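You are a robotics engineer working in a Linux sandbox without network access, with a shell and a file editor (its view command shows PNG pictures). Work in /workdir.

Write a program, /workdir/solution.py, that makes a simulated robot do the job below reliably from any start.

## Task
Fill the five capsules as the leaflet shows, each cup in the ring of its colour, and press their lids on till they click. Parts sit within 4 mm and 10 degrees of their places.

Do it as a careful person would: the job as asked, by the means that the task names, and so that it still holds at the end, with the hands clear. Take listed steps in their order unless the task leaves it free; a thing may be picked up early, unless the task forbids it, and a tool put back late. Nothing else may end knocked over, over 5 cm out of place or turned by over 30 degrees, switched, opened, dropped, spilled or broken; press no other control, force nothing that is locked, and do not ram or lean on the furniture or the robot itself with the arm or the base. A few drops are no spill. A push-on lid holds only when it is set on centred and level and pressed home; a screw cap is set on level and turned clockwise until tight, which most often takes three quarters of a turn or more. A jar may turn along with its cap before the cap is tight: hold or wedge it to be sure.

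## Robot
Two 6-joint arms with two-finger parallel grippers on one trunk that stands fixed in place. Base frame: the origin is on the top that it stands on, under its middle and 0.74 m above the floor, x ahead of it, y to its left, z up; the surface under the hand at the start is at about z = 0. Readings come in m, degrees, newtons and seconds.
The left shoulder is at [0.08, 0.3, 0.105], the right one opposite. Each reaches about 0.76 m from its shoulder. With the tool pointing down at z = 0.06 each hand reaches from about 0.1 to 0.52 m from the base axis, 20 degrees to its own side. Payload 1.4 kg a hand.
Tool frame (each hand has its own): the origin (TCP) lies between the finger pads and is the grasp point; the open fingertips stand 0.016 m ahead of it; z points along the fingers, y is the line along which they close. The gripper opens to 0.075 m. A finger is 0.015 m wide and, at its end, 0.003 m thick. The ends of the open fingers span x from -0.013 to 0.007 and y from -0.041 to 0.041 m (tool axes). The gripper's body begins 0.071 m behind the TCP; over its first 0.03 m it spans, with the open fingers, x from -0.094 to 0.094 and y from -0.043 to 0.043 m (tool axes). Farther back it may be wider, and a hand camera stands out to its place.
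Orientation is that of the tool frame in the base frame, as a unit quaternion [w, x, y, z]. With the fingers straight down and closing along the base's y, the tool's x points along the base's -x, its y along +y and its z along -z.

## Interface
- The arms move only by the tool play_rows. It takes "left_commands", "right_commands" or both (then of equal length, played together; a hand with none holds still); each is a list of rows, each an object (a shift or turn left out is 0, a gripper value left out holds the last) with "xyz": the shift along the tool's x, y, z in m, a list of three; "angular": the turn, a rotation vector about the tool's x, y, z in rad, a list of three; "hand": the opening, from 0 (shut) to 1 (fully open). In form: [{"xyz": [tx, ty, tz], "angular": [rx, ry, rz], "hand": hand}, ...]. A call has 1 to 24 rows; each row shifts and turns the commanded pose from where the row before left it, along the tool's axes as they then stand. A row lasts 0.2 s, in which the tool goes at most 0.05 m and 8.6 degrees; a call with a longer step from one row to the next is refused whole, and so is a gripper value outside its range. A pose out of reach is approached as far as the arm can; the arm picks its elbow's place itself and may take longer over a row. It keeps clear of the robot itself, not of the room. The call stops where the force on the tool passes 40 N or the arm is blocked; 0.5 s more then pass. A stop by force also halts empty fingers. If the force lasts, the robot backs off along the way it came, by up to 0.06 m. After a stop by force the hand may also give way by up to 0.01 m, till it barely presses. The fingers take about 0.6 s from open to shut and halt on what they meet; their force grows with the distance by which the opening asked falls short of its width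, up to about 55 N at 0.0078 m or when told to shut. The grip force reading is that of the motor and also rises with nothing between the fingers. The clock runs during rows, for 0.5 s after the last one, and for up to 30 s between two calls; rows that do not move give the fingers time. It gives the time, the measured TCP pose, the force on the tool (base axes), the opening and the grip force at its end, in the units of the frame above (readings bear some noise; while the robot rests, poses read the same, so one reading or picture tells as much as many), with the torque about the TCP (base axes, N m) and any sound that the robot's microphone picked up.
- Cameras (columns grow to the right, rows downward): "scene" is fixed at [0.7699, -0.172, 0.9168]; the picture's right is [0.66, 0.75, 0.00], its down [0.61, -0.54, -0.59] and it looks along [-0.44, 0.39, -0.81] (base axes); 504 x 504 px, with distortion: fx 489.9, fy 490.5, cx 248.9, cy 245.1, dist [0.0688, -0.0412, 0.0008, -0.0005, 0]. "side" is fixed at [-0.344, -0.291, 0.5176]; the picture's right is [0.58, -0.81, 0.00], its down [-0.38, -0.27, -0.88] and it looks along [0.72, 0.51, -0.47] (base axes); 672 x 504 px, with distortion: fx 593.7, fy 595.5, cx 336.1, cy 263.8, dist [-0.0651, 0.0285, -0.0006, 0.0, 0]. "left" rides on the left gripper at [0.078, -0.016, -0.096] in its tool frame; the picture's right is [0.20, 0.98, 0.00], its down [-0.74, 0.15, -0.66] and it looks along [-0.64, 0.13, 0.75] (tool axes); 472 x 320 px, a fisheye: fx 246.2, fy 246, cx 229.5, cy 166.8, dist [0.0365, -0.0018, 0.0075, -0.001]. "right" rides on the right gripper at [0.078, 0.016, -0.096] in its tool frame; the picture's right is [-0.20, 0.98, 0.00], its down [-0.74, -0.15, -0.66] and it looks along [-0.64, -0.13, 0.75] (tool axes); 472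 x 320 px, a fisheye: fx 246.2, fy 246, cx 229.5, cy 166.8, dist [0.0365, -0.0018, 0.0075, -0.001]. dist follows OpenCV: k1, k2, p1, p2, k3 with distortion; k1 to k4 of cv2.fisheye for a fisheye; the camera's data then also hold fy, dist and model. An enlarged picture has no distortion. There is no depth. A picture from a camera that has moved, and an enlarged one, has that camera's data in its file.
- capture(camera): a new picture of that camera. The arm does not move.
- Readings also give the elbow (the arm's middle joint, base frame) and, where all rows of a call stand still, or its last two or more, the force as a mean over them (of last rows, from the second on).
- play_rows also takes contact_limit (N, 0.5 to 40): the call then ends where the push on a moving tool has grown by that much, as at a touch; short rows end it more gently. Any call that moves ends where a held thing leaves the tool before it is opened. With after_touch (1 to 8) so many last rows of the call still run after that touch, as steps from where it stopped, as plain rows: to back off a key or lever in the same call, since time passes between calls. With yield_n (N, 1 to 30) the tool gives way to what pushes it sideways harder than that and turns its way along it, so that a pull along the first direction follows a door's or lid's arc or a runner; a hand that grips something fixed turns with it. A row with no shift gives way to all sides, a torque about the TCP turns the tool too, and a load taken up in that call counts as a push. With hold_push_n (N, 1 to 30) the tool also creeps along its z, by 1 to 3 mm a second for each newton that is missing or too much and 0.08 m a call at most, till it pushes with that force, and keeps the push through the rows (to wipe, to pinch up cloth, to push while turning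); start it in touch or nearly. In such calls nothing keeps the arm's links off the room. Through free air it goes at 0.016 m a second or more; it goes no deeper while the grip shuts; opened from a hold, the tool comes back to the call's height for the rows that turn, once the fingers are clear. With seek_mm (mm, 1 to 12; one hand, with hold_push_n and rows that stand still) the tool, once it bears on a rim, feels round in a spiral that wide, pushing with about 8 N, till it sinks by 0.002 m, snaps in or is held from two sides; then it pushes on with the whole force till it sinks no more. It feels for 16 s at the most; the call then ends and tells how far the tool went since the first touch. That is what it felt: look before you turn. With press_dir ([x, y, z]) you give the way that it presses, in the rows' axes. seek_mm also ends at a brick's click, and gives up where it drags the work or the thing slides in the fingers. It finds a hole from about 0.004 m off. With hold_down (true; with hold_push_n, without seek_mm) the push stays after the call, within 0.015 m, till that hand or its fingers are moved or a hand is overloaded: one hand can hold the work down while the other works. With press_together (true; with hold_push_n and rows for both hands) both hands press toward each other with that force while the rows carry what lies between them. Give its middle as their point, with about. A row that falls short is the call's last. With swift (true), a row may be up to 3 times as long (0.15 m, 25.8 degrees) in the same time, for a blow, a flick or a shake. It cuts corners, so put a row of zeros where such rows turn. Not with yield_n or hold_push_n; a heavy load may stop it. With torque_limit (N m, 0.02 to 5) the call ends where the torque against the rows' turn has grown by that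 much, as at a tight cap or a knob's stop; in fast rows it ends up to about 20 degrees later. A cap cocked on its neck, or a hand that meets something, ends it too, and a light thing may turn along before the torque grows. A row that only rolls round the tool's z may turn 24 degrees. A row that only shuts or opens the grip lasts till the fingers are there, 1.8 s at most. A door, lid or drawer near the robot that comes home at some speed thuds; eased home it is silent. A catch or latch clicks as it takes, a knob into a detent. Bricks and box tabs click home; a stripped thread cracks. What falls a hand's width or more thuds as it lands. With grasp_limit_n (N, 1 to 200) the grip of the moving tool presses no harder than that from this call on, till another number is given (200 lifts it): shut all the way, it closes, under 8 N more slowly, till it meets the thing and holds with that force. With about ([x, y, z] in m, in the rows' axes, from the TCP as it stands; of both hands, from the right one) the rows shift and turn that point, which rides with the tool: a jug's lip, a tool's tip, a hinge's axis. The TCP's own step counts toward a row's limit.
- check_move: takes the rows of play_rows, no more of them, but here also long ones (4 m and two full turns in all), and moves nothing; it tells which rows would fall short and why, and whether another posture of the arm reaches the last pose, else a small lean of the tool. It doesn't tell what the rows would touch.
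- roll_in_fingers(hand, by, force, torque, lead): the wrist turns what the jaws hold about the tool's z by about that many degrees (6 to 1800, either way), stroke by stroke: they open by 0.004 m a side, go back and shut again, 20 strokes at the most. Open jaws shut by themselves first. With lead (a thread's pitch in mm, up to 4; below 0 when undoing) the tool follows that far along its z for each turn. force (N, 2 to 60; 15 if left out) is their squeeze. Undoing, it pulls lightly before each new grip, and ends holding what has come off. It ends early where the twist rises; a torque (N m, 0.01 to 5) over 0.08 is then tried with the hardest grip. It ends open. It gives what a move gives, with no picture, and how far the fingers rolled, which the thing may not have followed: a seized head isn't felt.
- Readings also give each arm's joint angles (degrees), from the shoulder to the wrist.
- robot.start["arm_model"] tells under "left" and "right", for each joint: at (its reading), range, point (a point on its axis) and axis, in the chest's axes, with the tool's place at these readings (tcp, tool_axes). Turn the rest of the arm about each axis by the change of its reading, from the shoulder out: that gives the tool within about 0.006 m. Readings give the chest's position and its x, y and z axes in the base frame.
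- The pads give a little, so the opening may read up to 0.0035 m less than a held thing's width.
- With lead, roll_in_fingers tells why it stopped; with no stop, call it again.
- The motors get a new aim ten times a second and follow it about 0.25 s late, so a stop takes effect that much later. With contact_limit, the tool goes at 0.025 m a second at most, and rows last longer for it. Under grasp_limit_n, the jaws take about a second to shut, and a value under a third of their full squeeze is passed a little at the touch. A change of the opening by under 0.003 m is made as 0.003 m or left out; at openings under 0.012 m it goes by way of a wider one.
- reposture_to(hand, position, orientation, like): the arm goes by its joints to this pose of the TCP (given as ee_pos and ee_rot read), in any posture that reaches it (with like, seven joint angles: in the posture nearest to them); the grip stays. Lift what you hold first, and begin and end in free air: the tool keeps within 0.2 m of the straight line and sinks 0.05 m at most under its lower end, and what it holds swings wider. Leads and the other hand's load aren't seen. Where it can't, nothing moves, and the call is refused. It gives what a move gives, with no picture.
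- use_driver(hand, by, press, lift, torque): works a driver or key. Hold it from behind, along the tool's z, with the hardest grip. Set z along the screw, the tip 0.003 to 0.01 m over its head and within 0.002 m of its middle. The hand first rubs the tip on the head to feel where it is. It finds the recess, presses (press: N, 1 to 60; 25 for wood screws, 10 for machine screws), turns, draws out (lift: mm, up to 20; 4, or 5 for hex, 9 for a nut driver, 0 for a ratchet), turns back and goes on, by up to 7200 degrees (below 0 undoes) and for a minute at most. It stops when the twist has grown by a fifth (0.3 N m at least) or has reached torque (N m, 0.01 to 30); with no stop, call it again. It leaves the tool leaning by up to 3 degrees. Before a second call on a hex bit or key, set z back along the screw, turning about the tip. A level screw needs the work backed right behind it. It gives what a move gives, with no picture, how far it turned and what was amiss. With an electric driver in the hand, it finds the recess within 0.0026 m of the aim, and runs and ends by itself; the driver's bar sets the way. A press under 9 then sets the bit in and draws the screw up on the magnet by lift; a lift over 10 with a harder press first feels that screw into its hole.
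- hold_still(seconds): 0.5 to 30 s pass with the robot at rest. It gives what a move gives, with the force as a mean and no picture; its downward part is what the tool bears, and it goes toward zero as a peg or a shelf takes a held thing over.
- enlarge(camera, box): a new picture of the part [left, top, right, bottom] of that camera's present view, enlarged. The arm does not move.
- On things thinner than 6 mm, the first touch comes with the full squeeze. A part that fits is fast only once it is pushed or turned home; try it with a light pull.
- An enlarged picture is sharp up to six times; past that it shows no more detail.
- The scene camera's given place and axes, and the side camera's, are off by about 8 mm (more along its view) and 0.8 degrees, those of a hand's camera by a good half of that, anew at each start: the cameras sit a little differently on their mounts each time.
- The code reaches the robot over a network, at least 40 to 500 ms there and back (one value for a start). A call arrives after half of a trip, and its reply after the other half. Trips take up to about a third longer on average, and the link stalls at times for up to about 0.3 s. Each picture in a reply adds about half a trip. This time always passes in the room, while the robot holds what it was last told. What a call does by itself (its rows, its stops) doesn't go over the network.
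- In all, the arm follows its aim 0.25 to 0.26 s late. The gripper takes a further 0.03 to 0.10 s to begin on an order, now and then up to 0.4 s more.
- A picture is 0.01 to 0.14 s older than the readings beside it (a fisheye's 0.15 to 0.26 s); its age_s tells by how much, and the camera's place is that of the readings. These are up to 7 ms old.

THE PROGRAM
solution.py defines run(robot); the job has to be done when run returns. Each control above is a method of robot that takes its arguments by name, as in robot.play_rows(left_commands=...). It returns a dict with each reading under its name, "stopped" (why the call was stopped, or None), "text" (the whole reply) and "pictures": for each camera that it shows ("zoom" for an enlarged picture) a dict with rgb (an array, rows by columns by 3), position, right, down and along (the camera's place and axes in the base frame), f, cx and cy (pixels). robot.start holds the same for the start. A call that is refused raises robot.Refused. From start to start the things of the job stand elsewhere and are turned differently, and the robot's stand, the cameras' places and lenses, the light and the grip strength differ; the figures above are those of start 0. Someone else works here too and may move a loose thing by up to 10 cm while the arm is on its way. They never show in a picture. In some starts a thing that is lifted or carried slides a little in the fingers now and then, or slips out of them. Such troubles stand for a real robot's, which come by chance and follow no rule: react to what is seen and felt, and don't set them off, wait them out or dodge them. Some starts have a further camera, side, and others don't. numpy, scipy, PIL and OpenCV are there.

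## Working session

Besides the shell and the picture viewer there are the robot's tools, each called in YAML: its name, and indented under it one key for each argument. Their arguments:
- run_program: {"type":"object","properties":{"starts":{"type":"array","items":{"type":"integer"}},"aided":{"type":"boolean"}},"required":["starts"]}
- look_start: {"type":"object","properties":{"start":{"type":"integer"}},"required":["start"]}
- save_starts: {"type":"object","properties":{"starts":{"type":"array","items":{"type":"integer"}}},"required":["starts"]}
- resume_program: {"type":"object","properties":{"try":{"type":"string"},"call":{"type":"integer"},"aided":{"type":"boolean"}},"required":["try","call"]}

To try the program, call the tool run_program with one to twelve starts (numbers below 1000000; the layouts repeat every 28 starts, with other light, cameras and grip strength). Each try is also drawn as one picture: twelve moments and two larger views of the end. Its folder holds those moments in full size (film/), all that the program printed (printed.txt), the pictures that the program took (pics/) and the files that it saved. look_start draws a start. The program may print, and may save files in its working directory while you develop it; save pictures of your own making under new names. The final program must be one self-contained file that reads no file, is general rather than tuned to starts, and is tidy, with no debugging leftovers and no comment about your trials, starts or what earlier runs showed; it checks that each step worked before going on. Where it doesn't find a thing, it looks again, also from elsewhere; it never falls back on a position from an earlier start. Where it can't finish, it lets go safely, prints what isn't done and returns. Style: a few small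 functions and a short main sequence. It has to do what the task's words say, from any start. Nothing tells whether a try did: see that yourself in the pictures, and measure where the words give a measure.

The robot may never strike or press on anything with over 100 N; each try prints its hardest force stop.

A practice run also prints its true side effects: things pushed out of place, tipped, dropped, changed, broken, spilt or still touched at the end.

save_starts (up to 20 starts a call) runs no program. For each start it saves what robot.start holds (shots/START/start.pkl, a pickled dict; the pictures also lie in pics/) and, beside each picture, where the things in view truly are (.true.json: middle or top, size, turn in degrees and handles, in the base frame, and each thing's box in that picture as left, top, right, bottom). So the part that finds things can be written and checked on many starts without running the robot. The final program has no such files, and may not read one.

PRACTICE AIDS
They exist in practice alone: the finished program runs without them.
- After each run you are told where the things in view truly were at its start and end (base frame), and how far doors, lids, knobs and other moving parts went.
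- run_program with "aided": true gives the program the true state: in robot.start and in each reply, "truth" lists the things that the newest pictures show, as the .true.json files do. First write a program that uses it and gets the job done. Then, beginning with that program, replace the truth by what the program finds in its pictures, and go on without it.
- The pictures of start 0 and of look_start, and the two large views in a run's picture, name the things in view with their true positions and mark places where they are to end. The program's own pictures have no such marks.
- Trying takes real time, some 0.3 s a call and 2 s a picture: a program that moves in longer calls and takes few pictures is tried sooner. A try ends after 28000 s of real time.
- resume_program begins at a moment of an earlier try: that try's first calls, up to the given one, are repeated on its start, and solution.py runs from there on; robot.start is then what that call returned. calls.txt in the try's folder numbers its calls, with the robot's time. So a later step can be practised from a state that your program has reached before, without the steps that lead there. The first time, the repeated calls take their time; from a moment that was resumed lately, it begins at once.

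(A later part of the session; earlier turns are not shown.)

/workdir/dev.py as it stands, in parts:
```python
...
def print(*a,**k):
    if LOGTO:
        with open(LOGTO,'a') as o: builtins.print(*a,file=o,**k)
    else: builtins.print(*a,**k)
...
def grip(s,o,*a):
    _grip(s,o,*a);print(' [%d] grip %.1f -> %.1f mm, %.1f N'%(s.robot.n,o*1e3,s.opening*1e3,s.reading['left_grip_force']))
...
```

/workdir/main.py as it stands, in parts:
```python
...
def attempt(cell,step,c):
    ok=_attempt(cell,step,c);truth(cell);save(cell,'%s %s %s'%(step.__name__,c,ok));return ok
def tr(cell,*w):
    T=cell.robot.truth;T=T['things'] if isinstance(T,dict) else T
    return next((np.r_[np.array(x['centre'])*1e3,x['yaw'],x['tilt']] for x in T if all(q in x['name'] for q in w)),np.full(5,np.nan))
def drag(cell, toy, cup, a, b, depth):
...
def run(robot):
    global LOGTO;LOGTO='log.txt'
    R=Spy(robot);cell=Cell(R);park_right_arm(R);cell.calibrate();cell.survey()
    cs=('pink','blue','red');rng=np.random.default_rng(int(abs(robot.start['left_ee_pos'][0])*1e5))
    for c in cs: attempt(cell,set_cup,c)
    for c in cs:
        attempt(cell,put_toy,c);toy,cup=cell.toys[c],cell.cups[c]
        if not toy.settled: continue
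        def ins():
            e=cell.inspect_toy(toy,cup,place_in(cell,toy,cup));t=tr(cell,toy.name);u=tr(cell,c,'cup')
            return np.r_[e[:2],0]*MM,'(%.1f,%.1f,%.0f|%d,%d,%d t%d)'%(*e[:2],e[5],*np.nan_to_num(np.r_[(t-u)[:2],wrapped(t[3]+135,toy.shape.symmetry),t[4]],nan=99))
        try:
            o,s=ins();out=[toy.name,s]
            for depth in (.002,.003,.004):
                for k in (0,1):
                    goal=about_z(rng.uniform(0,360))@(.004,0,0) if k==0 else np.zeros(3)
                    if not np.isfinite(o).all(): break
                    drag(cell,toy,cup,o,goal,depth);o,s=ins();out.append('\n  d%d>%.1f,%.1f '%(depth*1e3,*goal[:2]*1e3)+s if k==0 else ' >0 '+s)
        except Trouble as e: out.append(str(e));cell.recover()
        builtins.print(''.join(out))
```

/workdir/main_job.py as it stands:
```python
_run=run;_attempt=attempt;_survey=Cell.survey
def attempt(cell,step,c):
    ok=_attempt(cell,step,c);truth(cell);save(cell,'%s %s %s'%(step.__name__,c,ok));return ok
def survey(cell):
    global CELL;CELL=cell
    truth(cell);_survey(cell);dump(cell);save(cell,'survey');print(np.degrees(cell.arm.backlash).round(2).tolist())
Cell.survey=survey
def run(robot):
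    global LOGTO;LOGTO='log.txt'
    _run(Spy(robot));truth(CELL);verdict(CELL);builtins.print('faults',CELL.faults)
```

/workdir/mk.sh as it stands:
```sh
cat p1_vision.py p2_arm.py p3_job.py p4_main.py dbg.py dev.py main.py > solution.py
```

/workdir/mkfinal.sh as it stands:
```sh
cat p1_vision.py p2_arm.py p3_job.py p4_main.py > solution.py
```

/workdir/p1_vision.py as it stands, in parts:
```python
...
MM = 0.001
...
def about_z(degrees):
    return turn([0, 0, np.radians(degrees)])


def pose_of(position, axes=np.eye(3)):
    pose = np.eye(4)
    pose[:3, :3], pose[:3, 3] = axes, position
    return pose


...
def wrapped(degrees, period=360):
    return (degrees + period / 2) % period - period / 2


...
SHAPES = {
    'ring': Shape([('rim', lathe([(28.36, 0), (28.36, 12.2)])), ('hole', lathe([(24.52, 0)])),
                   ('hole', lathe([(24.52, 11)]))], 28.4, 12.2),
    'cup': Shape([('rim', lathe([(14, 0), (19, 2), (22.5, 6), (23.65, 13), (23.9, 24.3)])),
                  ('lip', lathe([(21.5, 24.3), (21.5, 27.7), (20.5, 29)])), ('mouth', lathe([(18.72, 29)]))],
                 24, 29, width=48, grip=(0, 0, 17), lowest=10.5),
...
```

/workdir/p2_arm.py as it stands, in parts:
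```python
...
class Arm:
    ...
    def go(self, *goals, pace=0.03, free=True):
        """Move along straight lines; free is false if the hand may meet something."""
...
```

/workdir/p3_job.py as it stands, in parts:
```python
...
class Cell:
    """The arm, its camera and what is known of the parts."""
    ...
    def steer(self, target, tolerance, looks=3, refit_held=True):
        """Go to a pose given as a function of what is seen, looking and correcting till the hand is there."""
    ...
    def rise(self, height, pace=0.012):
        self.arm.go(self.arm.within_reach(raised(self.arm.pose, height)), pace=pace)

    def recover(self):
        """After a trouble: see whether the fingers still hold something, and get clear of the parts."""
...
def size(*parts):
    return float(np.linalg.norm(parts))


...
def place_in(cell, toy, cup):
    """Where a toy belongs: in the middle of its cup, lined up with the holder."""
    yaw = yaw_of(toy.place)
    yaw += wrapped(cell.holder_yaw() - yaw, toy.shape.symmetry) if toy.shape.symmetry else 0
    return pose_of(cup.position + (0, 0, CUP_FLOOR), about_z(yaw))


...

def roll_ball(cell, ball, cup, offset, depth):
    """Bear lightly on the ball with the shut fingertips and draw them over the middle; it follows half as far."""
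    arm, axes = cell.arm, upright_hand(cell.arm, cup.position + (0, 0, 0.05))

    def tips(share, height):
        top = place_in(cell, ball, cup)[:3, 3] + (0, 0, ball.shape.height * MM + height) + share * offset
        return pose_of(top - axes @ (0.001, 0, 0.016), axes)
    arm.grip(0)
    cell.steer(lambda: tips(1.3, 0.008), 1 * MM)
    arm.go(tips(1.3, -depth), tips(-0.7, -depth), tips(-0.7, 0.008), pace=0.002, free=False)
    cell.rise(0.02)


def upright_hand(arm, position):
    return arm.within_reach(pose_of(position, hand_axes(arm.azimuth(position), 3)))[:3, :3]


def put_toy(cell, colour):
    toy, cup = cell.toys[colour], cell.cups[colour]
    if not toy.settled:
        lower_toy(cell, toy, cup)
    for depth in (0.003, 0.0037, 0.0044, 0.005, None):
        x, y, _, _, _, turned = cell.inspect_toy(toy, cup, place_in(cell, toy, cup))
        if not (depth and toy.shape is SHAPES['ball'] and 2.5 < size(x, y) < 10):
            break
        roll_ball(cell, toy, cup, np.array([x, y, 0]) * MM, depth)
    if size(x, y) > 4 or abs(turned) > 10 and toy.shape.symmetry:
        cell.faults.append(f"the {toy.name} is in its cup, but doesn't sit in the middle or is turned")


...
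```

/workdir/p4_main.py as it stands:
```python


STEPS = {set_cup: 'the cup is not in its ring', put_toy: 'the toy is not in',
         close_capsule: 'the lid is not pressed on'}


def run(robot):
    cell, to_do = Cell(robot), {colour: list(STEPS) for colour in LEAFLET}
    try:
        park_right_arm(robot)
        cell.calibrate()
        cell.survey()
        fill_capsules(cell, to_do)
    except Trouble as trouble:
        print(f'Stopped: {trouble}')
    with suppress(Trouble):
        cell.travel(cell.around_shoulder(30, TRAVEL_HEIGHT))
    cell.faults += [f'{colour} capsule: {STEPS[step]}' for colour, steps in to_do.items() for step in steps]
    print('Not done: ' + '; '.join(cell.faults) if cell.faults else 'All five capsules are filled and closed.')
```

run_program:
  starts: [68,74,78,79]
  aided: true

```text
start 68: the program ran to its end; ended at 704 s after 439 calls; force stops 0; side effects: none; picture: runs/049_start68/film.png
truly, at the start (base frame, m): capsule holder middle [0.368, 0.141, 0.024], turned -135.0 degrees; green capsule cup middle [0.54, 0.367, 0.021], turned -135.0 degrees; toy duck middle [0.549, 0.269, 0.017], turned -135.0 degrees; pink capsule cup middle [0.637, 0.357, 0.021], turned -135.0 degrees; toy die middle [0.284, 0.004, 0.015], turned -135.0 degrees; blue capsule cup middle [0.583, 0.411, 0.021], turned -135.0 degrees; toy car middle [0.506, 0.226, 0.014], turned -135.0 degrees; red capsule cup middle [0.452, 0.279, 0.021], turned -135.0 degrees; star eraser middle [0.241, -0.041, 0.014], turned -135.0 degrees; yellow capsule cup middle [0.496, 0.323, 0.021], turned -135.0 degrees; bouncy ball middle [0.593, 0.313, 0.017], turned -135.0 degrees; clear capsule lid middle [0.152, -0.128, 0.019], turned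 -135.0 degrees; clear capsule lid middle [0.23, 0.057, 0.019], turned -135.0 degrees; clear capsule lid middle [0.186, 0.013, 0.019], turned -135.0 degrees; clear capsule lid middle [0.142, -0.03, 0.019], turned -135.0 degrees; clear capsule lid middle [0.098, -0.074, 0.019], turned -135.0 degrees
truly, at the end (base frame, m): capsule holder middle [0.368, 0.141, 0.024], turned -135.0 degrees; green capsule cup middle [0.54, 0.367, 0.021], turned -135.0 degrees; toy duck middle [0.549, 0.269, 0.017], turned -135.0 degrees; pink capsule cup middle [0.389, 0.118, 0.043], turned -168.0 degrees; toy die middle [0.389, 0.12, 0.04], turned -135.0 degrees; blue capsule cup middle [0.341, 0.071, 0.043], turned 171.0 degrees; toy car middle [0.34, 0.072, 0.039], turned -136.0 degrees; red capsule cup middle [0.37, 0.186, 0.043], turned -153.0 degrees; star eraser middle [0.37, 0.184, 0.039], turned -136.0 degrees; yellow capsule cup middle [0.496, 0.323, 0.021], turned -135.0 degrees; bouncy ball middle [0.593, 0.313, 0.017], turned -135.0 degrees; clear capsule lid middle [0.152, -0.128, 0.019], turned -135.0 degrees; clear capsule lid middle [0.23, 0.057, 0.019], turned -135.0 degrees; clear capsule lid middle [0.186, 0.013, 0.019], turned -135.0 degrees; clear capsule lid middle [0.142, -0.03, 0.019], turned -135.0 degrees; clear capsule lid middle [0.098, -0.074, 0.019], turned -135.0 degrees
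die(0.1,0.3,-1|-1,1,0 t0)
  d2>1.6,3.7 (1.3,2.4,0|0,3,0 t0) >0 (1.3,-0.3,-0|0,0,0 t0)
  d3>-0.3,4.0 (0.7,0.6,-0|0,1,0 t0) >0 (0.6,0.7,0|0,1,0 t0)
  d4>2.4,3.2 (1.2,1.2,-1|0,2,0 t0) >0 (0.9,1.1,-0|0,2,0 t0)
car(0.7,-0.1,-2|0,0,0 t0)
  d2>3.9,-0.7 (3.5,1.6,-0|3,2,0 t0) >0 (2.0,-0.2,2|1,0,0 t0)
  d3>-3.7,-1.6 (-1.8,-1.4,1|-2,-1,0 t0) >0 (-0.9,-0.7,1|-1,0,0 t0)
  d4>3.6,-1.8 (-0.6,-0.9,1|-1,-1,0 t0) >0 (-0.1,0.3,0|-1,1,-1 t0)
star(-0.5,0.2,-1|0,0,-1 t0)
  d2>-0.1,4.0 (-0.5,0.2,-1|0,0,-1 t0) >0 (-0.5,0.3,-1|0,0,-1 t0)
  d3>2.4,-3.2 (-0.8,-1.2,-1|-1,-2,-1 t0) >0 (-0.8,-1.1,-1|-1,-2,-1 t0)
  d4>3.6,-1.7 (-0.7,-1.1,-1|0,-2,-1 t0) >0 (-0.6,-1.1,-1|0,-2,-1 t0)

start 74: the program ran to its end; ended at 613 s after 378 calls; force stops 0; side effects: none; picture: runs/049_start74/film.png
truly, at the start (base frame, m): capsule holder middle [0.368, 0.141, 0.024], turned -135.0 degrees; green capsule cup middle [0.54, 0.367, 0.021], turned -135.0 degrees; toy duck middle [0.549, 0.269, 0.017], turned -135.0 degrees; pink capsule cup middle [0.637, 0.357, 0.021], turned -135.0 degrees; toy die middle [0.284, 0.004, 0.015], turned -135.0 degrees; blue capsule cup middle [0.583, 0.411, 0.021], turned -135.0 degrees; toy car middle [0.506, 0.226, 0.014], turned -135.0 degrees; red capsule cup middle [0.452, 0.279, 0.021], turned -135.0 degrees; star eraser middle [0.241, -0.041, 0.014], turned -135.0 degrees; yellow capsule cup middle [0.496, 0.323, 0.021], turned -135.0 degrees; bouncy ball middle [0.593, 0.313, 0.017], turned -135.0 degrees; clear capsule lid middle [0.152, -0.128, 0.019], turned -135.0 degrees; clear capsule lid middle [0.23, 0.057, 0.019], turned -135.0 degrees; clear capsule lid middle [0.186, 0.013, 0.019], turned -135.0 degrees; clear capsule lid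 middle [0.142, -0.03, 0.019], turned -135.0 degrees; clear capsule lid middle [0.098, -0.074, 0.019], turned -135.0 degrees
truly, at the end (base frame, m): capsule holder middle [0.368, 0.141, 0.024], turned -135.0 degrees; green capsule cup middle [0.54, 0.367, 0.021], turned -135.0 degrees; toy duck middle [0.549, 0.269, 0.017], turned -135.0 degrees; pink capsule cup middle [0.39, 0.119, 0.043], turned -168.0 degrees; toy die middle [0.389, 0.118, 0.04], turned -130.0 degrees; blue capsule cup middle [0.342, 0.072, 0.043], turned 167.0 degrees; toy car middle [0.342, 0.072, 0.039], turned -135.0 degrees; red capsule cup middle [0.37, 0.187, 0.043], turned -151.0 degrees; star eraser middle [0.369, 0.186, 0.039], turned -136.0 degrees; yellow capsule cup middle [0.496, 0.323, 0.021], turned -135.0 degrees; bouncy ball middle [0.593, 0.313, 0.017], turned -135.0 degrees; clear capsule lid middle [0.152, -0.128, 0.019], turned -135.0 degrees; clear capsule lid middle [0.23, 0.057, 0.019], turned -135.0 degrees; clear capsule lid middle [0.186, 0.013, 0.019], turned -135.0 degrees; clear capsule lid middle [0.142, -0.03, 0.019], turned -135.0 degrees; clear capsule lid middle [0.098, -0.074, 0.019], turned -135.0 degrees
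die(-0.2,0.1,5|-2,0,5 t0)
  d2>3.8,1.2 (1.2,0.4,4|0,0,5 t0) >0 (1.1,0.3,5|0,0,5 t0)
  d3>3.7,-1.5 (1.4,0.1,5|0,0,5 t0) >0 (1.2,0.1,4|0,0,5 t0)
  d4>-3.1,-2.5 (-0.8,-3.0,4|-2,-3,6 t0) >0 (-0.1,-1.1,4|-2,-1,5 t0)
car(0.7,-0.4,-1|0,0,0 t0)
  d2>2.0,-3.5 (1.2,-1.1,-2|0,-1,0 t0) >0 (0.9,-0.8,1|0,-1,0 t0)
  d3>3.9,-1.0 (1.3,-0.4,1|0,0,0 t0) >0 (0.6,-0.7,0|0,-1,0 t0)
  d4>1.6,3.7 (2.6,2.2,2|1,2,0 t0) >0 (0.5,-0.2,-2|0,0,0 t0)
star(-1.6,-0.9,-1|-1,-2,-1 t0)
  d2>3.7,-1.5 (-1.5,-0.7,-1|-1,-2,-1 t0) >0 (-1.5,-0.7,-1|-1,-2,-1 t0)
  d3>-2.7,3.0 (-1.5,-0.6,-1|-1,-1,-1 t0) >0 (-1.5,-0.5,-1|-1,-1,-1 t0)
  d4>4.0,-0.5 (-1.3,-0.4,-1|-1,-1,-1 t0) >0 (-1.2,-0.4,-1|-1,-1,-1 t0)

start 78: the program ran to its end; ended at 706 s after 395 calls; force stops 0; side effects: none; picture: runs/049_start78/film.png
truly, at the start (base frame, m): capsule holder middle [0.368, 0.141, 0.024], turned -135.0 degrees; green capsule cup middle [0.54, 0.367, 0.021], turned -135.0 degrees; toy duck middle [0.549, 0.269, 0.017], turned -135.0 degrees; pink capsule cup middle [0.637, 0.357, 0.021], turned -135.0 degrees; toy die middle [0.284, 0.004, 0.015], turned -135.0 degrees; blue capsule cup middle [0.583, 0.411, 0.021], turned -135.0 degrees; toy car middle [0.506, 0.226, 0.014], turned -135.0 degrees; red capsule cup middle [0.452, 0.279, 0.021], turned -135.0 degrees; star eraser middle [0.241, -0.041, 0.014], turned -135.0 degrees; yellow capsule cup middle [0.496, 0.323, 0.021], turned -135.0 degrees; bouncy ball middle [0.593, 0.313, 0.017], turned -135.0 degrees; clear capsule lid middle [0.152, -0.128, 0.019], turned -135.0 degrees; clear capsule lid middle [0.23, 0.057, 0.019], turned -135.0 degrees; clear capsule lid middle [0.186, 0.013, 0.019], turned -135.0 degrees; clear capsule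 lid middle [0.142, -0.03, 0.019], turned -135.0 degrees; clear capsule lid middle [0.098, -0.074, 0.019], turned -135.0 degrees
truly, at the end (base frame, m): capsule holder middle [0.368, 0.141, 0.024], turned -135.0 degrees; green capsule cup middle [0.54, 0.367, 0.021], turned -135.0 degrees; toy duck middle [0.549, 0.269, 0.017], turned -135.0 degrees; pink capsule cup middle [0.389, 0.119, 0.043], turned -165.0 degrees; toy die middle [0.386, 0.118, 0.04], turned -135.0 degrees; blue capsule cup middle [0.341, 0.071, 0.043], turned 170.0 degrees; toy car middle [0.34, 0.072, 0.039], turned -135.0 degrees; red capsule cup middle [0.37, 0.186, 0.043], turned -155.0 degrees; star eraser middle [0.368, 0.182, 0.039], turned -136.0 degrees; yellow capsule cup middle [0.496, 0.323, 0.021], turned -135.0 degrees; bouncy ball middle [0.593, 0.313, 0.017], turned -135.0 degrees; clear capsule lid middle [0.152, -0.128, 0.019], turned -135.0 degrees; clear capsule lid middle [0.23, 0.057, 0.019], turned -135.0 degrees; clear capsule lid middle [0.186, 0.013, 0.019], turned -135.0 degrees; clear capsule lid middle [0.142, -0.03, 0.019], turned -135.0 degrees; clear capsule lid middle [0.098, -0.074, 0.019], turned -135.0 degrees
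die(0.7,-0.0,-1|-1,0,-1 t0)
  d2>0.3,4.0 (1.0,1.5,-1|0,2,-1 t0) >0 (0.8,1.0,-1|0,1,-1 t0)
  d3>1.7,3.6 (1.2,1.7,-1|0,2,-1 t0) >0 (-0.0,-0.2,0|-1,0,0 t0)
  d4>-3.9,0.7 (-1.6,-1.8,-0|-3,-1,0 t0) >0 (-1.5,-1.5,-0|-3,-1,0 t0)
car(0.8,-0.5,1|-1,0,-1 t0)
  d2>-0.1,4.0 (0.8,2.0,-1|0,2,-1 t0) >0 (0.6,1.5,0|-1,2,0 t0)
  d3>3.8,-1.2 (0.7,1.0,-0|-1,1,0 t0) >0 (0.4,1.3,-0|0,2,0 t0)
  d4>-3.7,1.5 (-1.6,-0.6,-1|-2,0,0 t0) >0 (-0.8,0.2,-1|-1,1,0 t0)
star(-0.3,0.5,-1|0,-1,-1 t0)
  d2>-1.8,-3.6 (-0.6,-0.6,-1|0,-2,-1 t0) >0 (-0.6,-0.5,-1|0,-2,-1 t0)
  d3>-0.6,4.0 (0.0,1.0,-1|0,0,-1 t0) >0 (-0.4,0.2,-0|0,-1,-1 t0)
  d4>-2.9,-2.8 (-2.0,-3.2,-0|-2,-4,0 t0) >0 (-1.8,-3.1,-1|-2,-4,-1 t0)

start 79: the program ran to its end; ended at 633 s after 403 calls; force stops 0; side effects: none; picture: runs/049_start79/film.png
truly, at the start (base frame, m): capsule holder middle [0.368, 0.141, 0.024], turned -135.0 degrees; green capsule cup middle [0.54, 0.367, 0.021], turned -135.0 degrees; toy duck middle [0.549, 0.269, 0.017], turned -135.0 degrees; pink capsule cup middle [0.637, 0.357, 0.021], turned -135.0 degrees; toy die middle [0.284, 0.004, 0.015], turned -135.0 degrees; blue capsule cup middle [0.583, 0.411, 0.021], turned -135.0 degrees; toy car middle [0.506, 0.226, 0.014], turned -135.0 degrees; red capsule cup middle [0.452, 0.279, 0.021], turned -135.0 degrees; star eraser middle [0.241, -0.041, 0.014], turned -135.0 degrees; yellow capsule cup middle [0.496, 0.323, 0.021], turned -135.0 degrees; bouncy ball middle [0.593, 0.313, 0.017], turned -135.0 degrees; clear capsule lid middle [0.152, -0.128, 0.019], turned -135.0 degrees; clear capsule lid middle [0.23, 0.057, 0.019], turned -135.0 degrees; clear capsule lid middle [0.186, 0.013, 0.019], turned -135.0 degrees; clear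 capsule lid middle [0.142, -0.03, 0.019], turned -135.0 degrees; clear capsule lid middle [0.098, -0.074, 0.019], turned -135.0 degrees
truly, at the end (base frame, m): capsule holder middle [0.368, 0.141, 0.024], turned -135.0 degrees; green capsule cup middle [0.54, 0.367, 0.021], turned -135.0 degrees; toy duck middle [0.549, 0.269, 0.017], turned -135.0 degrees; pink capsule cup middle [0.389, 0.119, 0.043], turned -164.0 degrees; toy die middle [0.389, 0.121, 0.04], turned -134.0 degrees; blue capsule cup middle [0.342, 0.072, 0.043], turned 171.0 degrees; toy car middle [0.341, 0.072, 0.039], turned -135.0 degrees; red capsule cup middle [0.369, 0.187, 0.043], turned -158.0 degrees; star eraser middle [0.369, 0.186, 0.039], turned -136.0 degrees; yellow capsule cup middle [0.496, 0.323, 0.021], turned -135.0 degrees; bouncy ball middle [0.593, 0.313, 0.017], turned -135.0 degrees; clear capsule lid middle [0.152, -0.128, 0.019], turned -135.0 degrees; clear capsule lid middle [0.23, 0.057, 0.019], turned -135.0 degrees; clear capsule lid middle [0.186, 0.013, 0.019], turned -135.0 degrees; clear capsule lid middle [0.142, -0.03, 0.019], turned -135.0 degrees; clear capsule lid middle [0.098, -0.074, 0.019], turned -135.0 degrees
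die(0.3,-0.0,-1|0,1,0 t0)
  d2>3.8,-1.4 (1.0,-0.2,-1|0,0,0 t0) >0 (0.8,-0.1,-0|0,0,0 t0)
  d3>3.1,2.5 (1.7,1.5,-0|1,2,0 t0) >0 (1.4,1.2,0|1,2,1 t0)
  d4>-3.3,2.3 (0.3,1.5,2|0,2,1 t0) >0 (0.3,1.4,0|0,2,1 t0)
car(-0.0,1.2,-2|-1,1,0 t0)
  d2>-3.8,-1.3 (-2.1,-1.2,-2|-3,-1,0 t0) >0 (-0.8,0.4,1|-2,0,0 t0)
  d3>1.6,-3.7 (-0.7,-0.3,-1|-2,0,0 t0) >0 (-0.6,0.1,-1|-2,0,0 t0)
  d4>-2.5,-3.1 (-2.5,-2.0,-2|-4,-2,0 t0) >0 (-0.5,0.4,-2|-1,0,0 t0)
star(-1.0,0.5,-1|0,0,-1 t0)
  d2>4.0,0.3 (-0.8,0.7,-1|0,0,-1 t0) >0 (-0.8,0.6,-1|0,0,-1 t0)
  d3>-1.1,-3.8 (-1.6,-1.7,-0|-1,-3,-1 t0) >0 (-1.4,-0.9,-0|0,-2,-1 t0)
  d4>4.0,-0.3 (-0.9,-0.1,-1|0,-1,-1 t0) >0 (-0.9,-0.1,-0|0,-1,-1 t0)
```

```bash
cd /workdir && export OMP_NUM_THREADS=1; python - <<'E'
s=open('p3_job.py').read()
old=s[s.index("def roll_ball("):s.index("def upright_hand(")]
new='''def centre_toy(cell, toy, cup, offset, depth):
    """Bear lightly on a toy with the shut fingertips and draw them over the middle; it follows part of the way."""
    arm, axes = cell.arm, upright_hand(cell.arm, cup.position + (0, 0, 0.05))
    first, last = 1.3 if toy.name == 'ball' else 1, -0.7

    def tips(share, height):
        top = place_in(cell, toy, cup)[:3, 3] + (0, 0, toy.shape.height * MM + height) + share * offset
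        return pose_of(top - axes @ (0.001, 0, 0.016), axes)
    arm.grip(0)
    cell.steer(lambda: tips(first, 0.008), 1 * MM)
    arm.go(tips(first, -depth), tips(last, -depth), tips(last, 0.008), pace=0.002, free=False)
    cell.rise(0.02)


'''
s=s.replace(old,new)
old=s[s.index("        if not (depth and toy.shape is SHAPES['ball']"):s.index("    if size(x, y) > 4 or abs(turned) > 10")]
new='''        if not depth or not 2.3 < size(x, y) < 10 or toy.name == 'duck':     # the duck has no top to bear on
            break
        centre_toy(cell, toy, cup, np.array([x, y, 0]) * MM, depth)
'''
s=s.replace(old,new)
open('p3_job.py','w').write(s)
m=open('main.py').read()
m=m[:m.index("        try:\n            o,s=ins()")]+'''        try:
            o,s=ins();out=[toy.name,s]
            for k in range(2):
                goal=about_z(rng.uniform(0,360))@(.008,0,0)
                if not np.isfinite(o).all(): break
                drag(cell,toy,cup,o,goal,.004);LAST.clear()
                attempt(cell,put_toy,c);out.append('\\n  '+' > '.join(x[1] for x in LAST));o=LAST[-1][0]
        except Trouble as e: out.append(str(e));cell.recover()
        builtins.print(''.join(out))
    builtins.print(cell.faults)
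LAST=[];_it=Cell.inspect_toy
def it(cell,toy,cup,g):
    e=_it(cell,toy,cup,g);t=tr(cell,toy.name);u=tr(cell,cup.colour,'cup')
    LAST.append((np.r_[e[:2],0]*MM,'(%.1f,%.1f,%.0f|%d,%d,%d t%d)'%(*e[:2],e[5],*np.nan_to_num(np.r_[(t-u)[:2],wrapped(t[3]+135,toy.shape.symmetry),t[4]],nan=99))));return e
Cell.inspect_toy=it
'''
open('main.py','w').write(m)
E
sh mk.sh; python -c "import solution"
```

```text
(no output)
```

run_program:
  starts: [67,68,74,75,78,79]
  aided: true

```text
start 67: the program ran to its end; ended at 547 s after 359 calls; force stops 0; side effects: none; picture: runs/050_start67/film.png
truly, at the start (base frame, m): capsule holder middle [0.368, 0.141, 0.024], turned -135.0 degrees; green capsule cup middle [0.54, 0.367, 0.021], turned -135.0 degrees; toy duck middle [0.549, 0.269, 0.017], turned -135.0 degrees; pink capsule cup middle [0.637, 0.357, 0.021], turned -135.0 degrees; toy die middle [0.284, 0.004, 0.015], turned -135.0 degrees; blue capsule cup middle [0.583, 0.411, 0.021], turned -135.0 degrees; toy car middle [0.506, 0.226, 0.014], turned -135.0 degrees; red capsule cup middle [0.452, 0.279, 0.021], turned -135.0 degrees; star eraser middle [0.241, -0.041, 0.014], turned -135.0 degrees; yellow capsule cup middle [0.496, 0.323, 0.021], turned -135.0 degrees; bouncy ball middle [0.593, 0.313, 0.017], turned -135.0 degrees; clear capsule lid middle [0.152, -0.128, 0.019], turned -135.0 degrees; clear capsule lid middle [0.23, 0.057, 0.019], turned -135.0 degrees; clear capsule lid middle [0.186, 0.013, 0.019], turned -135.0 degrees; clear capsule lid middle [0.142, -0.03, 0.019], turned -135.0 degrees; clear capsule lid middle [0.098, -0.074, 0.019], turned -135.0 degrees
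truly, at the end (base frame, m): capsule holder middle [0.368, 0.141, 0.024], turned -135.0 degrees; green capsule cup middle [0.539, 0.367, 0.021], turned -135.0 degrees; toy duck middle [0.549, 0.269, 0.017], turned -135.0 degrees; pink capsule cup middle [0.389, 0.12, 0.043], turned -164.0 degrees; toy die middle [0.389, 0.118, 0.04], turned -137.0 degrees; blue capsule cup middle [0.341, 0.07, 0.043], turned 170.0 degrees; toy car middle [0.341, 0.069, 0.039], turned -136.0 degrees; red capsule cup middle [0.37, 0.188, 0.043], turned -154.0 degrees; star eraser middle [0.371, 0.188, 0.039], turned -135.0 degrees; yellow capsule cup middle [0.496, 0.323, 0.021], turned -135.0 degrees; bouncy ball middle [0.593, 0.313, 0.017], turned -135.0 degrees; clear capsule lid middle [0.152, -0.128, 0.019], turned -135.0 degrees; clear capsule lid middle [0.23, 0.057, 0.019], turned -135.0 degrees; clear capsule lid middle [0.186, 0.013, 0.019], turned -135.0 degrees; clear capsule lid middle [0.142, -0.03, 0.019], turned -135.0 degrees; clear capsule lid middle [0.098, -0.074, 0.019], turned -135.0 degrees
die(1.2,0.8,-2|0,1,-2 t0)
  (4.7,2.4,-3|3,3,-2 t0) > (0.5,-0.8,-2|-1,-1,-2 t0)
  (3.4,-1.4,-2|2,-2,-2 t0) > (0.7,-1.6,-1|0,-2,-2 t0)
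car(0.1,0.0,-4|-1,0,-1 t0)
  (-3.3,-3.0,-1|-4,-3,-1 t0) > (-0.2,-0.2,1|-1,0,-1 t0)
  (0.8,-1.9,-2|0,-1,-1 t0)
star(0.7,0.5,-0|1,-1,0 t0)
  (0.7,0.5,-1|1,-1,0 t0)
  (1.4,2.3,-1|2,1,-1 t0) > (1.1,2.0,-0|2,1,-1 t0) > (0.7,1.5,-0|1,0,0 t0)
[]

start 68: the program ran to its end; ended at 593 s after 376 calls; force stops 0; side effects: none; picture: runs/050_start68/film.png
truly, at the start (base frame, m): capsule holder middle [0.368, 0.141, 0.024], turned -135.0 degrees; green capsule cup middle [0.54, 0.367, 0.021], turned -135.0 degrees; toy duck middle [0.549, 0.269, 0.017], turned -135.0 degrees; pink capsule cup middle [0.637, 0.357, 0.021], turned -135.0 degrees; toy die middle [0.284, 0.004, 0.015], turned -135.0 degrees; blue capsule cup middle [0.583, 0.411, 0.021], turned -135.0 degrees; toy car middle [0.506, 0.226, 0.014], turned -135.0 degrees; red capsule cup middle [0.452, 0.279, 0.021], turned -135.0 degrees; star eraser middle [0.241, -0.041, 0.014], turned -135.0 degrees; yellow capsule cup middle [0.496, 0.323, 0.021], turned -135.0 degrees; bouncy ball middle [0.593, 0.313, 0.017], turned -135.0 degrees; clear capsule lid middle [0.152, -0.128, 0.019], turned -135.0 degrees; clear capsule lid middle [0.23, 0.057, 0.019], turned -135.0 degrees; clear capsule lid middle [0.186, 0.013, 0.019], turned -135.0 degrees; clear capsule lid middle [0.142, -0.03, 0.019], turned -135.0 degrees; clear capsule lid middle [0.098, -0.074, 0.019], turned -135.0 degrees
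truly, at the end (base frame, m): capsule holder middle [0.368, 0.141, 0.024], turned -135.0 degrees; green capsule cup middle [0.54, 0.367, 0.021], turned -135.0 degrees; toy duck middle [0.549, 0.269, 0.017], turned -135.0 degrees; pink capsule cup middle [0.389, 0.119, 0.043], turned -164.0 degrees; toy die middle [0.387, 0.121, 0.04], turned -135.0 degrees; blue capsule cup middle [0.342, 0.07, 0.043], turned -171.0 degrees; toy car middle [0.342, 0.069, 0.039], turned -137.0 degrees; red capsule cup middle [0.37, 0.186, 0.043], turned -154.0 degrees; star eraser middle [0.369, 0.186, 0.039], turned -134.0 degrees; yellow capsule cup middle [0.496, 0.323, 0.021], turned -135.0 degrees; bouncy ball middle [0.593, 0.313, 0.017], turned -135.0 degrees; clear capsule lid middle [0.152, -0.128, 0.019], turned -135.0 degrees; clear capsule lid middle [0.23, 0.057, 0.019], turned -135.0 degrees; clear capsule lid middle [0.186, 0.013, 0.019], turned -135.0 degrees; clear capsule lid middle [0.142, -0.03, 0.019], turned -135.0 degrees; clear capsule lid middle [0.098, -0.074, 0.019], turned -135.0 degrees
die(0.1,-0.2,1|-1,0,0 t0)
  (2.5,4.3,-1|1,5,0 t0) > (0.0,0.2,-0|-1,1,0 t0)
  (0.1,3.5,-0|-1,4,0 t0) > (-0.8,1.2,-0|-2,2,0 t0)
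car(1.5,-0.2,-4|1,-1,-1 t0)
  (3.6,2.4,-5|3,2,-3 t0) > (-2.2,-3.6,-4|-3,-4,-3 t0) > (0.9,-0.0,-6|0,0,-3 t0)
  (5.0,1.0,1|4,1,-3 t0) > (0.2,-1.2,-1|0,-1,-2 t0)
star(-0.4,1.1,1|0,1,1 t0)
  (-0.6,1.2,1|-1,1,1 t0)
  (-0.6,0.2,1|-1,0,1 t0)
[]

start 74: the program ran to its end; ended at 647 s after 401 calls; force stops 0; side effects: none; picture: runs/050_start74/film.png
truly, at the start (base frame, m): capsule holder middle [0.368, 0.141, 0.024], turned -135.0 degrees; green capsule cup middle [0.54, 0.367, 0.021], turned -135.0 degrees; toy duck middle [0.549, 0.269, 0.017], turned -135.0 degrees; pink capsule cup middle [0.637, 0.357, 0.021], turned -135.0 degrees; toy die middle [0.284, 0.004, 0.015], turned -135.0 degrees; blue capsule cup middle [0.583, 0.411, 0.021], turned -135.0 degrees; toy car middle [0.506, 0.226, 0.014], turned -135.0 degrees; red capsule cup middle [0.452, 0.279, 0.021], turned -135.0 degrees; star eraser middle [0.241, -0.041, 0.014], turned -135.0 degrees; yellow capsule cup middle [0.496, 0.323, 0.021], turned -135.0 degrees; bouncy ball middle [0.593, 0.313, 0.017], turned -135.0 degrees; clear capsule lid middle [0.152, -0.128, 0.019], turned -135.0 degrees; clear capsule lid middle [0.23, 0.057, 0.019], turned -135.0 degrees; clear capsule lid middle [0.186, 0.013, 0.019], turned -135.0 degrees; clear capsule lid middle [0.142, -0.03, 0.019], turned -135.0 degrees; clear capsule lid middle [0.098, -0.074, 0.019], turned -135.0 degrees
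truly, at the end (base frame, m): capsule holder middle [0.368, 0.141, 0.024], turned -135.0 degrees; green capsule cup middle [0.54, 0.367, 0.021], turned -135.0 degrees; toy duck middle [0.549, 0.269, 0.017], turned -135.0 degrees; pink capsule cup middle [0.389, 0.119, 0.043], turned -166.0 degrees; toy die middle [0.389, 0.119, 0.04], turned -134.0 degrees; blue capsule cup middle [0.341, 0.071, 0.043], turned 176.0 degrees; toy car middle [0.34, 0.069, 0.039], turned -128.0 degrees; red capsule cup middle [0.37, 0.187, 0.043], turned -152.0 degrees; star eraser middle [0.371, 0.187, 0.039], turned -136.0 degrees; yellow capsule cup middle [0.496, 0.323, 0.021], turned -135.0 degrees; bouncy ball middle [0.593, 0.313, 0.017], turned -135.0 degrees; clear capsule lid middle [0.152, -0.128, 0.019], turned -135.0 degrees; clear capsule lid middle [0.23, 0.057, 0.019], turned -135.0 degrees; clear capsule lid middle [0.186, 0.013, 0.019], turned -135.0 degrees; clear capsule lid middle [0.142, -0.03, 0.019], turned -135.0 degrees; clear capsule lid middle [0.098, -0.074, 0.019], turned -135.0 degrees
die(1.0,-0.5,-0|0,-1,0 t0)
  (3.5,1.0,-1|3,1,0 t0) > (0.8,-0.4,-1|0,-1,0 t0)
  (4.5,-2.3,-1|4,-3,0 t0) > (3.5,-1.4,0|3,-2,1 t0) > (0.6,-2.6,0|0,-3,1 t0) > (1.3,-0.9,3|0,-1,1 t0)
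car(2.1,0.2,4|2,0,3 t0)
  (-2.7,-3.7,7|-3,-4,7 t0) > (1.9,3.0,4|2,3,7 t0) > (-2.1,-3.2,9|-2,-3,7 t0) > (2.0,1.5,8|2,2,7 t0) > (0.4,-0.4,9|0,0,7 t0)
  (-0.0,-3.8,9|0,-4,7 t0) > (3.1,2.0,3|3,2,7 t0) > (-0.6,-2.1,7|-1,-2,7 t0)
star(-0.1,0.4,-0|0,-1,0 t0)
  (0.2,0.3,-0|0,-1,0 t0)
  (0.7,1.7,-1|1,0,-1 t0)
[]

start 75: the program ran to its end; ended at 563 s after 359 calls; force stops 0; side effects: none; picture: runs/050_start75/film.png
truly, at the start (base frame, m): capsule holder middle [0.368, 0.141, 0.024], turned -135.0 degrees; green capsule cup middle [0.54, 0.367, 0.021], turned -135.0 degrees; toy duck middle [0.549, 0.269, 0.017], turned -135.0 degrees; pink capsule cup middle [0.637, 0.357, 0.021], turned -135.0 degrees; toy die middle [0.284, 0.004, 0.015], turned -135.0 degrees; blue capsule cup middle [0.583, 0.411, 0.021], turned -135.0 degrees; toy car middle [0.506, 0.226, 0.014], turned -135.0 degrees; red capsule cup middle [0.452, 0.279, 0.021], turned -135.0 degrees; star eraser middle [0.241, -0.041, 0.014], turned -135.0 degrees; yellow capsule cup middle [0.496, 0.323, 0.021], turned -135.0 degrees; bouncy ball middle [0.593, 0.313, 0.017], turned -135.0 degrees; clear capsule lid middle [0.152, -0.128, 0.019], turned -135.0 degrees; clear capsule lid middle [0.23, 0.057, 0.019], turned -135.0 degrees; clear capsule lid middle [0.186, 0.013, 0.019], turned -135.0 degrees; clear capsule lid middle [0.142, -0.03, 0.019], turned -135.0 degrees; clear capsule lid middle [0.098, -0.074, 0.019], turned -135.0 degrees
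truly, at the end (base frame, m): capsule holder middle [0.368, 0.141, 0.024], turned -135.0 degrees; green capsule cup middle [0.54, 0.367, 0.021], turned -135.0 degrees; toy duck middle [0.549, 0.269, 0.017], turned -135.0 degrees; pink capsule cup middle [0.39, 0.12, 0.043], turned -165.0 degrees; toy die middle [0.391, 0.12, 0.04], turned -134.0 degrees; blue capsule cup middle [0.342, 0.07, 0.043], turned -173.0 degrees; toy car middle [0.342, 0.069, 0.039], turned -135.0 degrees; red capsule cup middle [0.37, 0.186, 0.043], turned -159.0 degrees; star eraser middle [0.371, 0.187, 0.039], turned -134.0 degrees; yellow capsule cup middle [0.496, 0.323, 0.021], turned -135.0 degrees; bouncy ball middle [0.593, 0.313, 0.017], turned -135.0 degrees; clear capsule lid middle [0.152, -0.128, 0.019], turned -135.0 degrees; clear capsule lid middle [0.23, 0.057, 0.019], turned -135.0 degrees; clear capsule lid middle [0.186, 0.013, 0.019], turned -135.0 degrees; clear capsule lid middle [0.142, -0.03, 0.019], turned -135.0 degrees; clear capsule lid middle [0.098, -0.074, 0.019], turned -135.0 degrees
die(-0.0,-0.2,1|-1,0,1 t0)
  (3.7,1.4,0|3,2,1 t0) > (0.4,-1.2,1|0,-1,1 t0)
  (3.9,-2.0,1|3,-2,1 t0) > (3.0,-1.2,2|2,-1,1 t0) > (1.3,-0.3,1|1,0,1 t0)
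car(1.5,-1.0,1|0,-1,0 t0)
  (-2.4,-3.7,0|-4,-3,0 t0) > (2.3,2.4,-1|1,2,-1 t0) > (1.3,1.0,1|0,1,-1 t0)
  (0.8,-4.8,3|-1,-5,0 t0) > (1.6,-1.5,-1|0,-1,0 t0)
star(-0.1,0.6,1|0,0,1 t0)
  (0.1,0.7,0|0,0,1 t0)
  (0.8,2.0,1|1,1,1 t0)
[]

start 78: the program ran to its end; ended at 641 s after 373 calls; force stops 0; side effects: none; picture: runs/050_start78/film.png
truly, at the start (base frame, m): capsule holder middle [0.368, 0.141, 0.024], turned -135.0 degrees; green capsule cup middle [0.54, 0.367, 0.021], turned -135.0 degrees; toy duck middle [0.549, 0.269, 0.017], turned -135.0 degrees; pink capsule cup middle [0.637, 0.357, 0.021], turned -135.0 degrees; toy die middle [0.284, 0.004, 0.015], turned -135.0 degrees; blue capsule cup middle [0.583, 0.411, 0.021], turned -135.0 degrees; toy car middle [0.506, 0.226, 0.014], turned -135.0 degrees; red capsule cup middle [0.452, 0.279, 0.021], turned -135.0 degrees; star eraser middle [0.241, -0.041, 0.014], turned -135.0 degrees; yellow capsule cup middle [0.496, 0.323, 0.021], turned -135.0 degrees; bouncy ball middle [0.593, 0.313, 0.017], turned -135.0 degrees; clear capsule lid middle [0.152, -0.128, 0.019], turned -135.0 degrees; clear capsule lid middle [0.23, 0.057, 0.019], turned -135.0 degrees; clear capsule lid middle [0.186, 0.013, 0.019], turned -135.0 degrees; clear capsule lid middle [0.142, -0.03, 0.019], turned -135.0 degrees; clear capsule lid middle [0.098, -0.074, 0.019], turned -135.0 degrees
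truly, at the end (base frame, m): capsule holder middle [0.368, 0.141, 0.024], turned -135.0 degrees; green capsule cup middle [0.54, 0.367, 0.021], turned -135.0 degrees; toy duck middle [0.549, 0.269, 0.017], turned -135.0 degrees; pink capsule cup middle [0.39, 0.12, 0.043], turned -164.0 degrees; toy die middle [0.39, 0.121, 0.04], turned -129.0 degrees; blue capsule cup middle [0.341, 0.07, 0.043], turned 169.0 degrees; toy car middle [0.34, 0.071, 0.039], turned -134.0 degrees; red capsule cup middle [0.37, 0.188, 0.043], turned -141.0 degrees; star eraser middle [0.37, 0.188, 0.039], turned -136.0 degrees; yellow capsule cup middle [0.496, 0.323, 0.021], turned -135.0 degrees; bouncy ball middle [0.593, 0.313, 0.017], turned -135.0 degrees; clear capsule lid middle [0.152, -0.128, 0.019], turned -135.0 degrees; clear capsule lid middle [0.23, 0.057, 0.019], turned -135.0 degrees; clear capsule lid middle [0.186, 0.013, 0.019], turned -135.0 degrees; clear capsule lid middle [0.142, -0.03, 0.019], turned -135.0 degrees; clear capsule lid middle [0.098, -0.074, 0.019], turned -135.0 degrees
die(1.7,0.1,4|1,0,5 t0)
  (3.0,5.2,4|2,6,5 t0) > (-3.4,-5.4,6|-4,-5,5 t0) > (0.1,0.6,5|-1,1,5 t0)
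  (2.7,5.2,5|2,6,5 t0) > (0.4,1.0,6|0,1,6 t0)
car(1.1,0.3,-2|1,0,0 t0)
  (-0.1,0.1,1|0,0,0 t0)
  (1.5,4.0,1|1,4,0 t0) > (-0.4,1.2,-1|-1,1,1 t0)
star(0.1,1.1,-1|0,0,-1 t0)
  (0.2,1.1,-1|0,0,-1 t0)
  (0.3,1.0,-1|0,0,-1 t0)
[]

start 79: the program ran to its end; ended at 581 s after 376 calls; force stops 0; side effects: none; picture: runs/050_start79/film.png
truly, at the start (base frame, m): capsule holder middle [0.368, 0.141, 0.024], turned -135.0 degrees; green capsule cup middle [0.54, 0.367, 0.021], turned -135.0 degrees; toy duck middle [0.549, 0.269, 0.017], turned -135.0 degrees; pink capsule cup middle [0.637, 0.357, 0.021], turned -135.0 degrees; toy die middle [0.284, 0.004, 0.015], turned -135.0 degrees; blue capsule cup middle [0.583, 0.411, 0.021], turned -135.0 degrees; toy car middle [0.506, 0.226, 0.014], turned -135.0 degrees; red capsule cup middle [0.452, 0.279, 0.021], turned -135.0 degrees; star eraser middle [0.241, -0.041, 0.014], turned -135.0 degrees; yellow capsule cup middle [0.496, 0.323, 0.021], turned -135.0 degrees; bouncy ball middle [0.593, 0.313, 0.017], turned -135.0 degrees; clear capsule lid middle [0.152, -0.128, 0.019], turned -135.0 degrees; clear capsule lid middle [0.23, 0.057, 0.019], turned -135.0 degrees; clear capsule lid middle [0.186, 0.013, 0.019], turned -135.0 degrees; clear capsule lid middle [0.142, -0.03, 0.019], turned -135.0 degrees; clear capsule lid middle [0.098, -0.074, 0.019], turned -135.0 degrees
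truly, at the end (base frame, m): capsule holder middle [0.368, 0.141, 0.024], turned -135.0 degrees; green capsule cup middle [0.54, 0.367, 0.021], turned -135.0 degrees; toy duck middle [0.549, 0.269, 0.017], turned -135.0 degrees; pink capsule cup middle [0.389, 0.119, 0.043], turned -169.0 degrees; toy die middle [0.389, 0.121, 0.04], turned -133.0 degrees; blue capsule cup middle [0.341, 0.072, 0.043], turned 169.0 degrees; toy car middle [0.339, 0.073, 0.039], turned -135.0 degrees; red capsule cup middle [0.37, 0.186, 0.043], turned -155.0 degrees; star eraser middle [0.37, 0.184, 0.039], turned -137.0 degrees; yellow capsule cup middle [0.496, 0.323, 0.021], turned -135.0 degrees; bouncy ball middle [0.593, 0.313, 0.017], turned -135.0 degrees; clear capsule lid middle [0.152, -0.128, 0.019], turned -135.0 degrees; clear capsule lid middle [0.23, 0.057, 0.019], turned -135.0 degrees; clear capsule lid middle [0.186, 0.013, 0.019], turned -135.0 degrees; clear capsule lid middle [0.142, -0.03, 0.019], turned -135.0 degrees; clear capsule lid middle [0.098, -0.074, 0.019], turned -135.0 degrees
die(1.0,-0.1,-0|0,0,1 t0)
  (4.1,-1.4,2|3,-1,1 t0) > (-0.4,0.7,0|-1,1,2 t0)
  (3.5,4.9,2|3,6,2 t0) > (-1.9,-3.8,2|-3,-3,2 t0) > (1.8,3.0,-1|1,4,2 t0) > (0.6,1.2,2|0,2,2 t0)
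car(1.3,0.1,-1|1,0,0 t0)
  (0.5,0.6,-0|0,0,0 t0)
  (-3.7,-2.2,0|-4,-2,0 t0) > (-1.2,1.1,-2|-2,1,0 t0)
star(0.3,0.1,-0|0,-1,0 t0)
  (-0.2,-3.9,-0|0,-4,0 t0) > (0.6,-1.0,0|1,-1,0 t0)
  (-0.1,-2.5,-1|0,-3,-1 t0) > (-0.3,-2.3,-2|0,-3,-2 t0) > (-0.2,-1.8,-2|0,-2,-2 t0)
[]
```

```bash
cd /workdir && export OMP_NUM_THREADS=1; sed -i "s/    first, last = 1.3 if toy.name == 'ball' else 1, -0.7/    first, last = (1.3, -0.7) if toy.name == 'ball' else (1, -0.45)/" p3_job.py; cp main_job.py main.py; cp p3_job.py old/p3_j.py; sh mkfinal.sh; awk 'length>120{print FILENAME": "FNR": "length}' solution.py; grep -n -i -E "debug|truth|trial|start [0-9]|open\(" solution.py; python -c "import solution"; diff old/final_048.py solution.py; cp solution.py old/final_051.py
```

```text
1204,1205c1204,1205
< def roll_ball(cell, ball, cup, offset, depth):
<     """Bear lightly on the ball with the shut fingertips and draw them over the middle; it follows half as far."""
---
> def centre_toy(cell, toy, cup, offset, depth):
>     """Bear lightly on a toy with the shut fingertips and draw them over the middle; it follows part of the way."""
1206a1207
>     first, last = (1.3, -0.7) if toy.name == 'ball' else (1, -0.45)
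1209c1210
<         top = place_in(cell, ball, cup)[:3, 3] + (0, 0, ball.shape.height * MM + height) + share * offset
---
>         top = place_in(cell, toy, cup)[:3, 3] + (0, 0, toy.shape.height * MM + height) + share * offset
1212,1213c1213,1214
<     cell.steer(lambda: tips(1.3, 0.008), 1 * MM)
<     arm.go(tips(1.3, -depth), tips(-0.7, -depth), tips(-0.7, 0.008), pace=0.002, free=False)
---
>     cell.steer(lambda: tips(first, 0.008), 1 * MM)
>     arm.go(tips(first, -depth), tips(last, -depth), tips(last, 0.008), pace=0.002, free=False)
1227c1228
<         if not (depth and toy.shape is SHAPES['ball'] and 2.5 < size(x, y) < 10):
---
>         if not depth or not 2.3 < size(x, y) < 10 or toy.name == 'duck':     # the duck has no top to bear on
1229c1230
<         roll_ball(cell, toy, cup, np.array([x, y, 0]) * MM, depth)
---
>         centre_toy(cell, toy, cup, np.array([x, y, 0]) * MM, depth)
```

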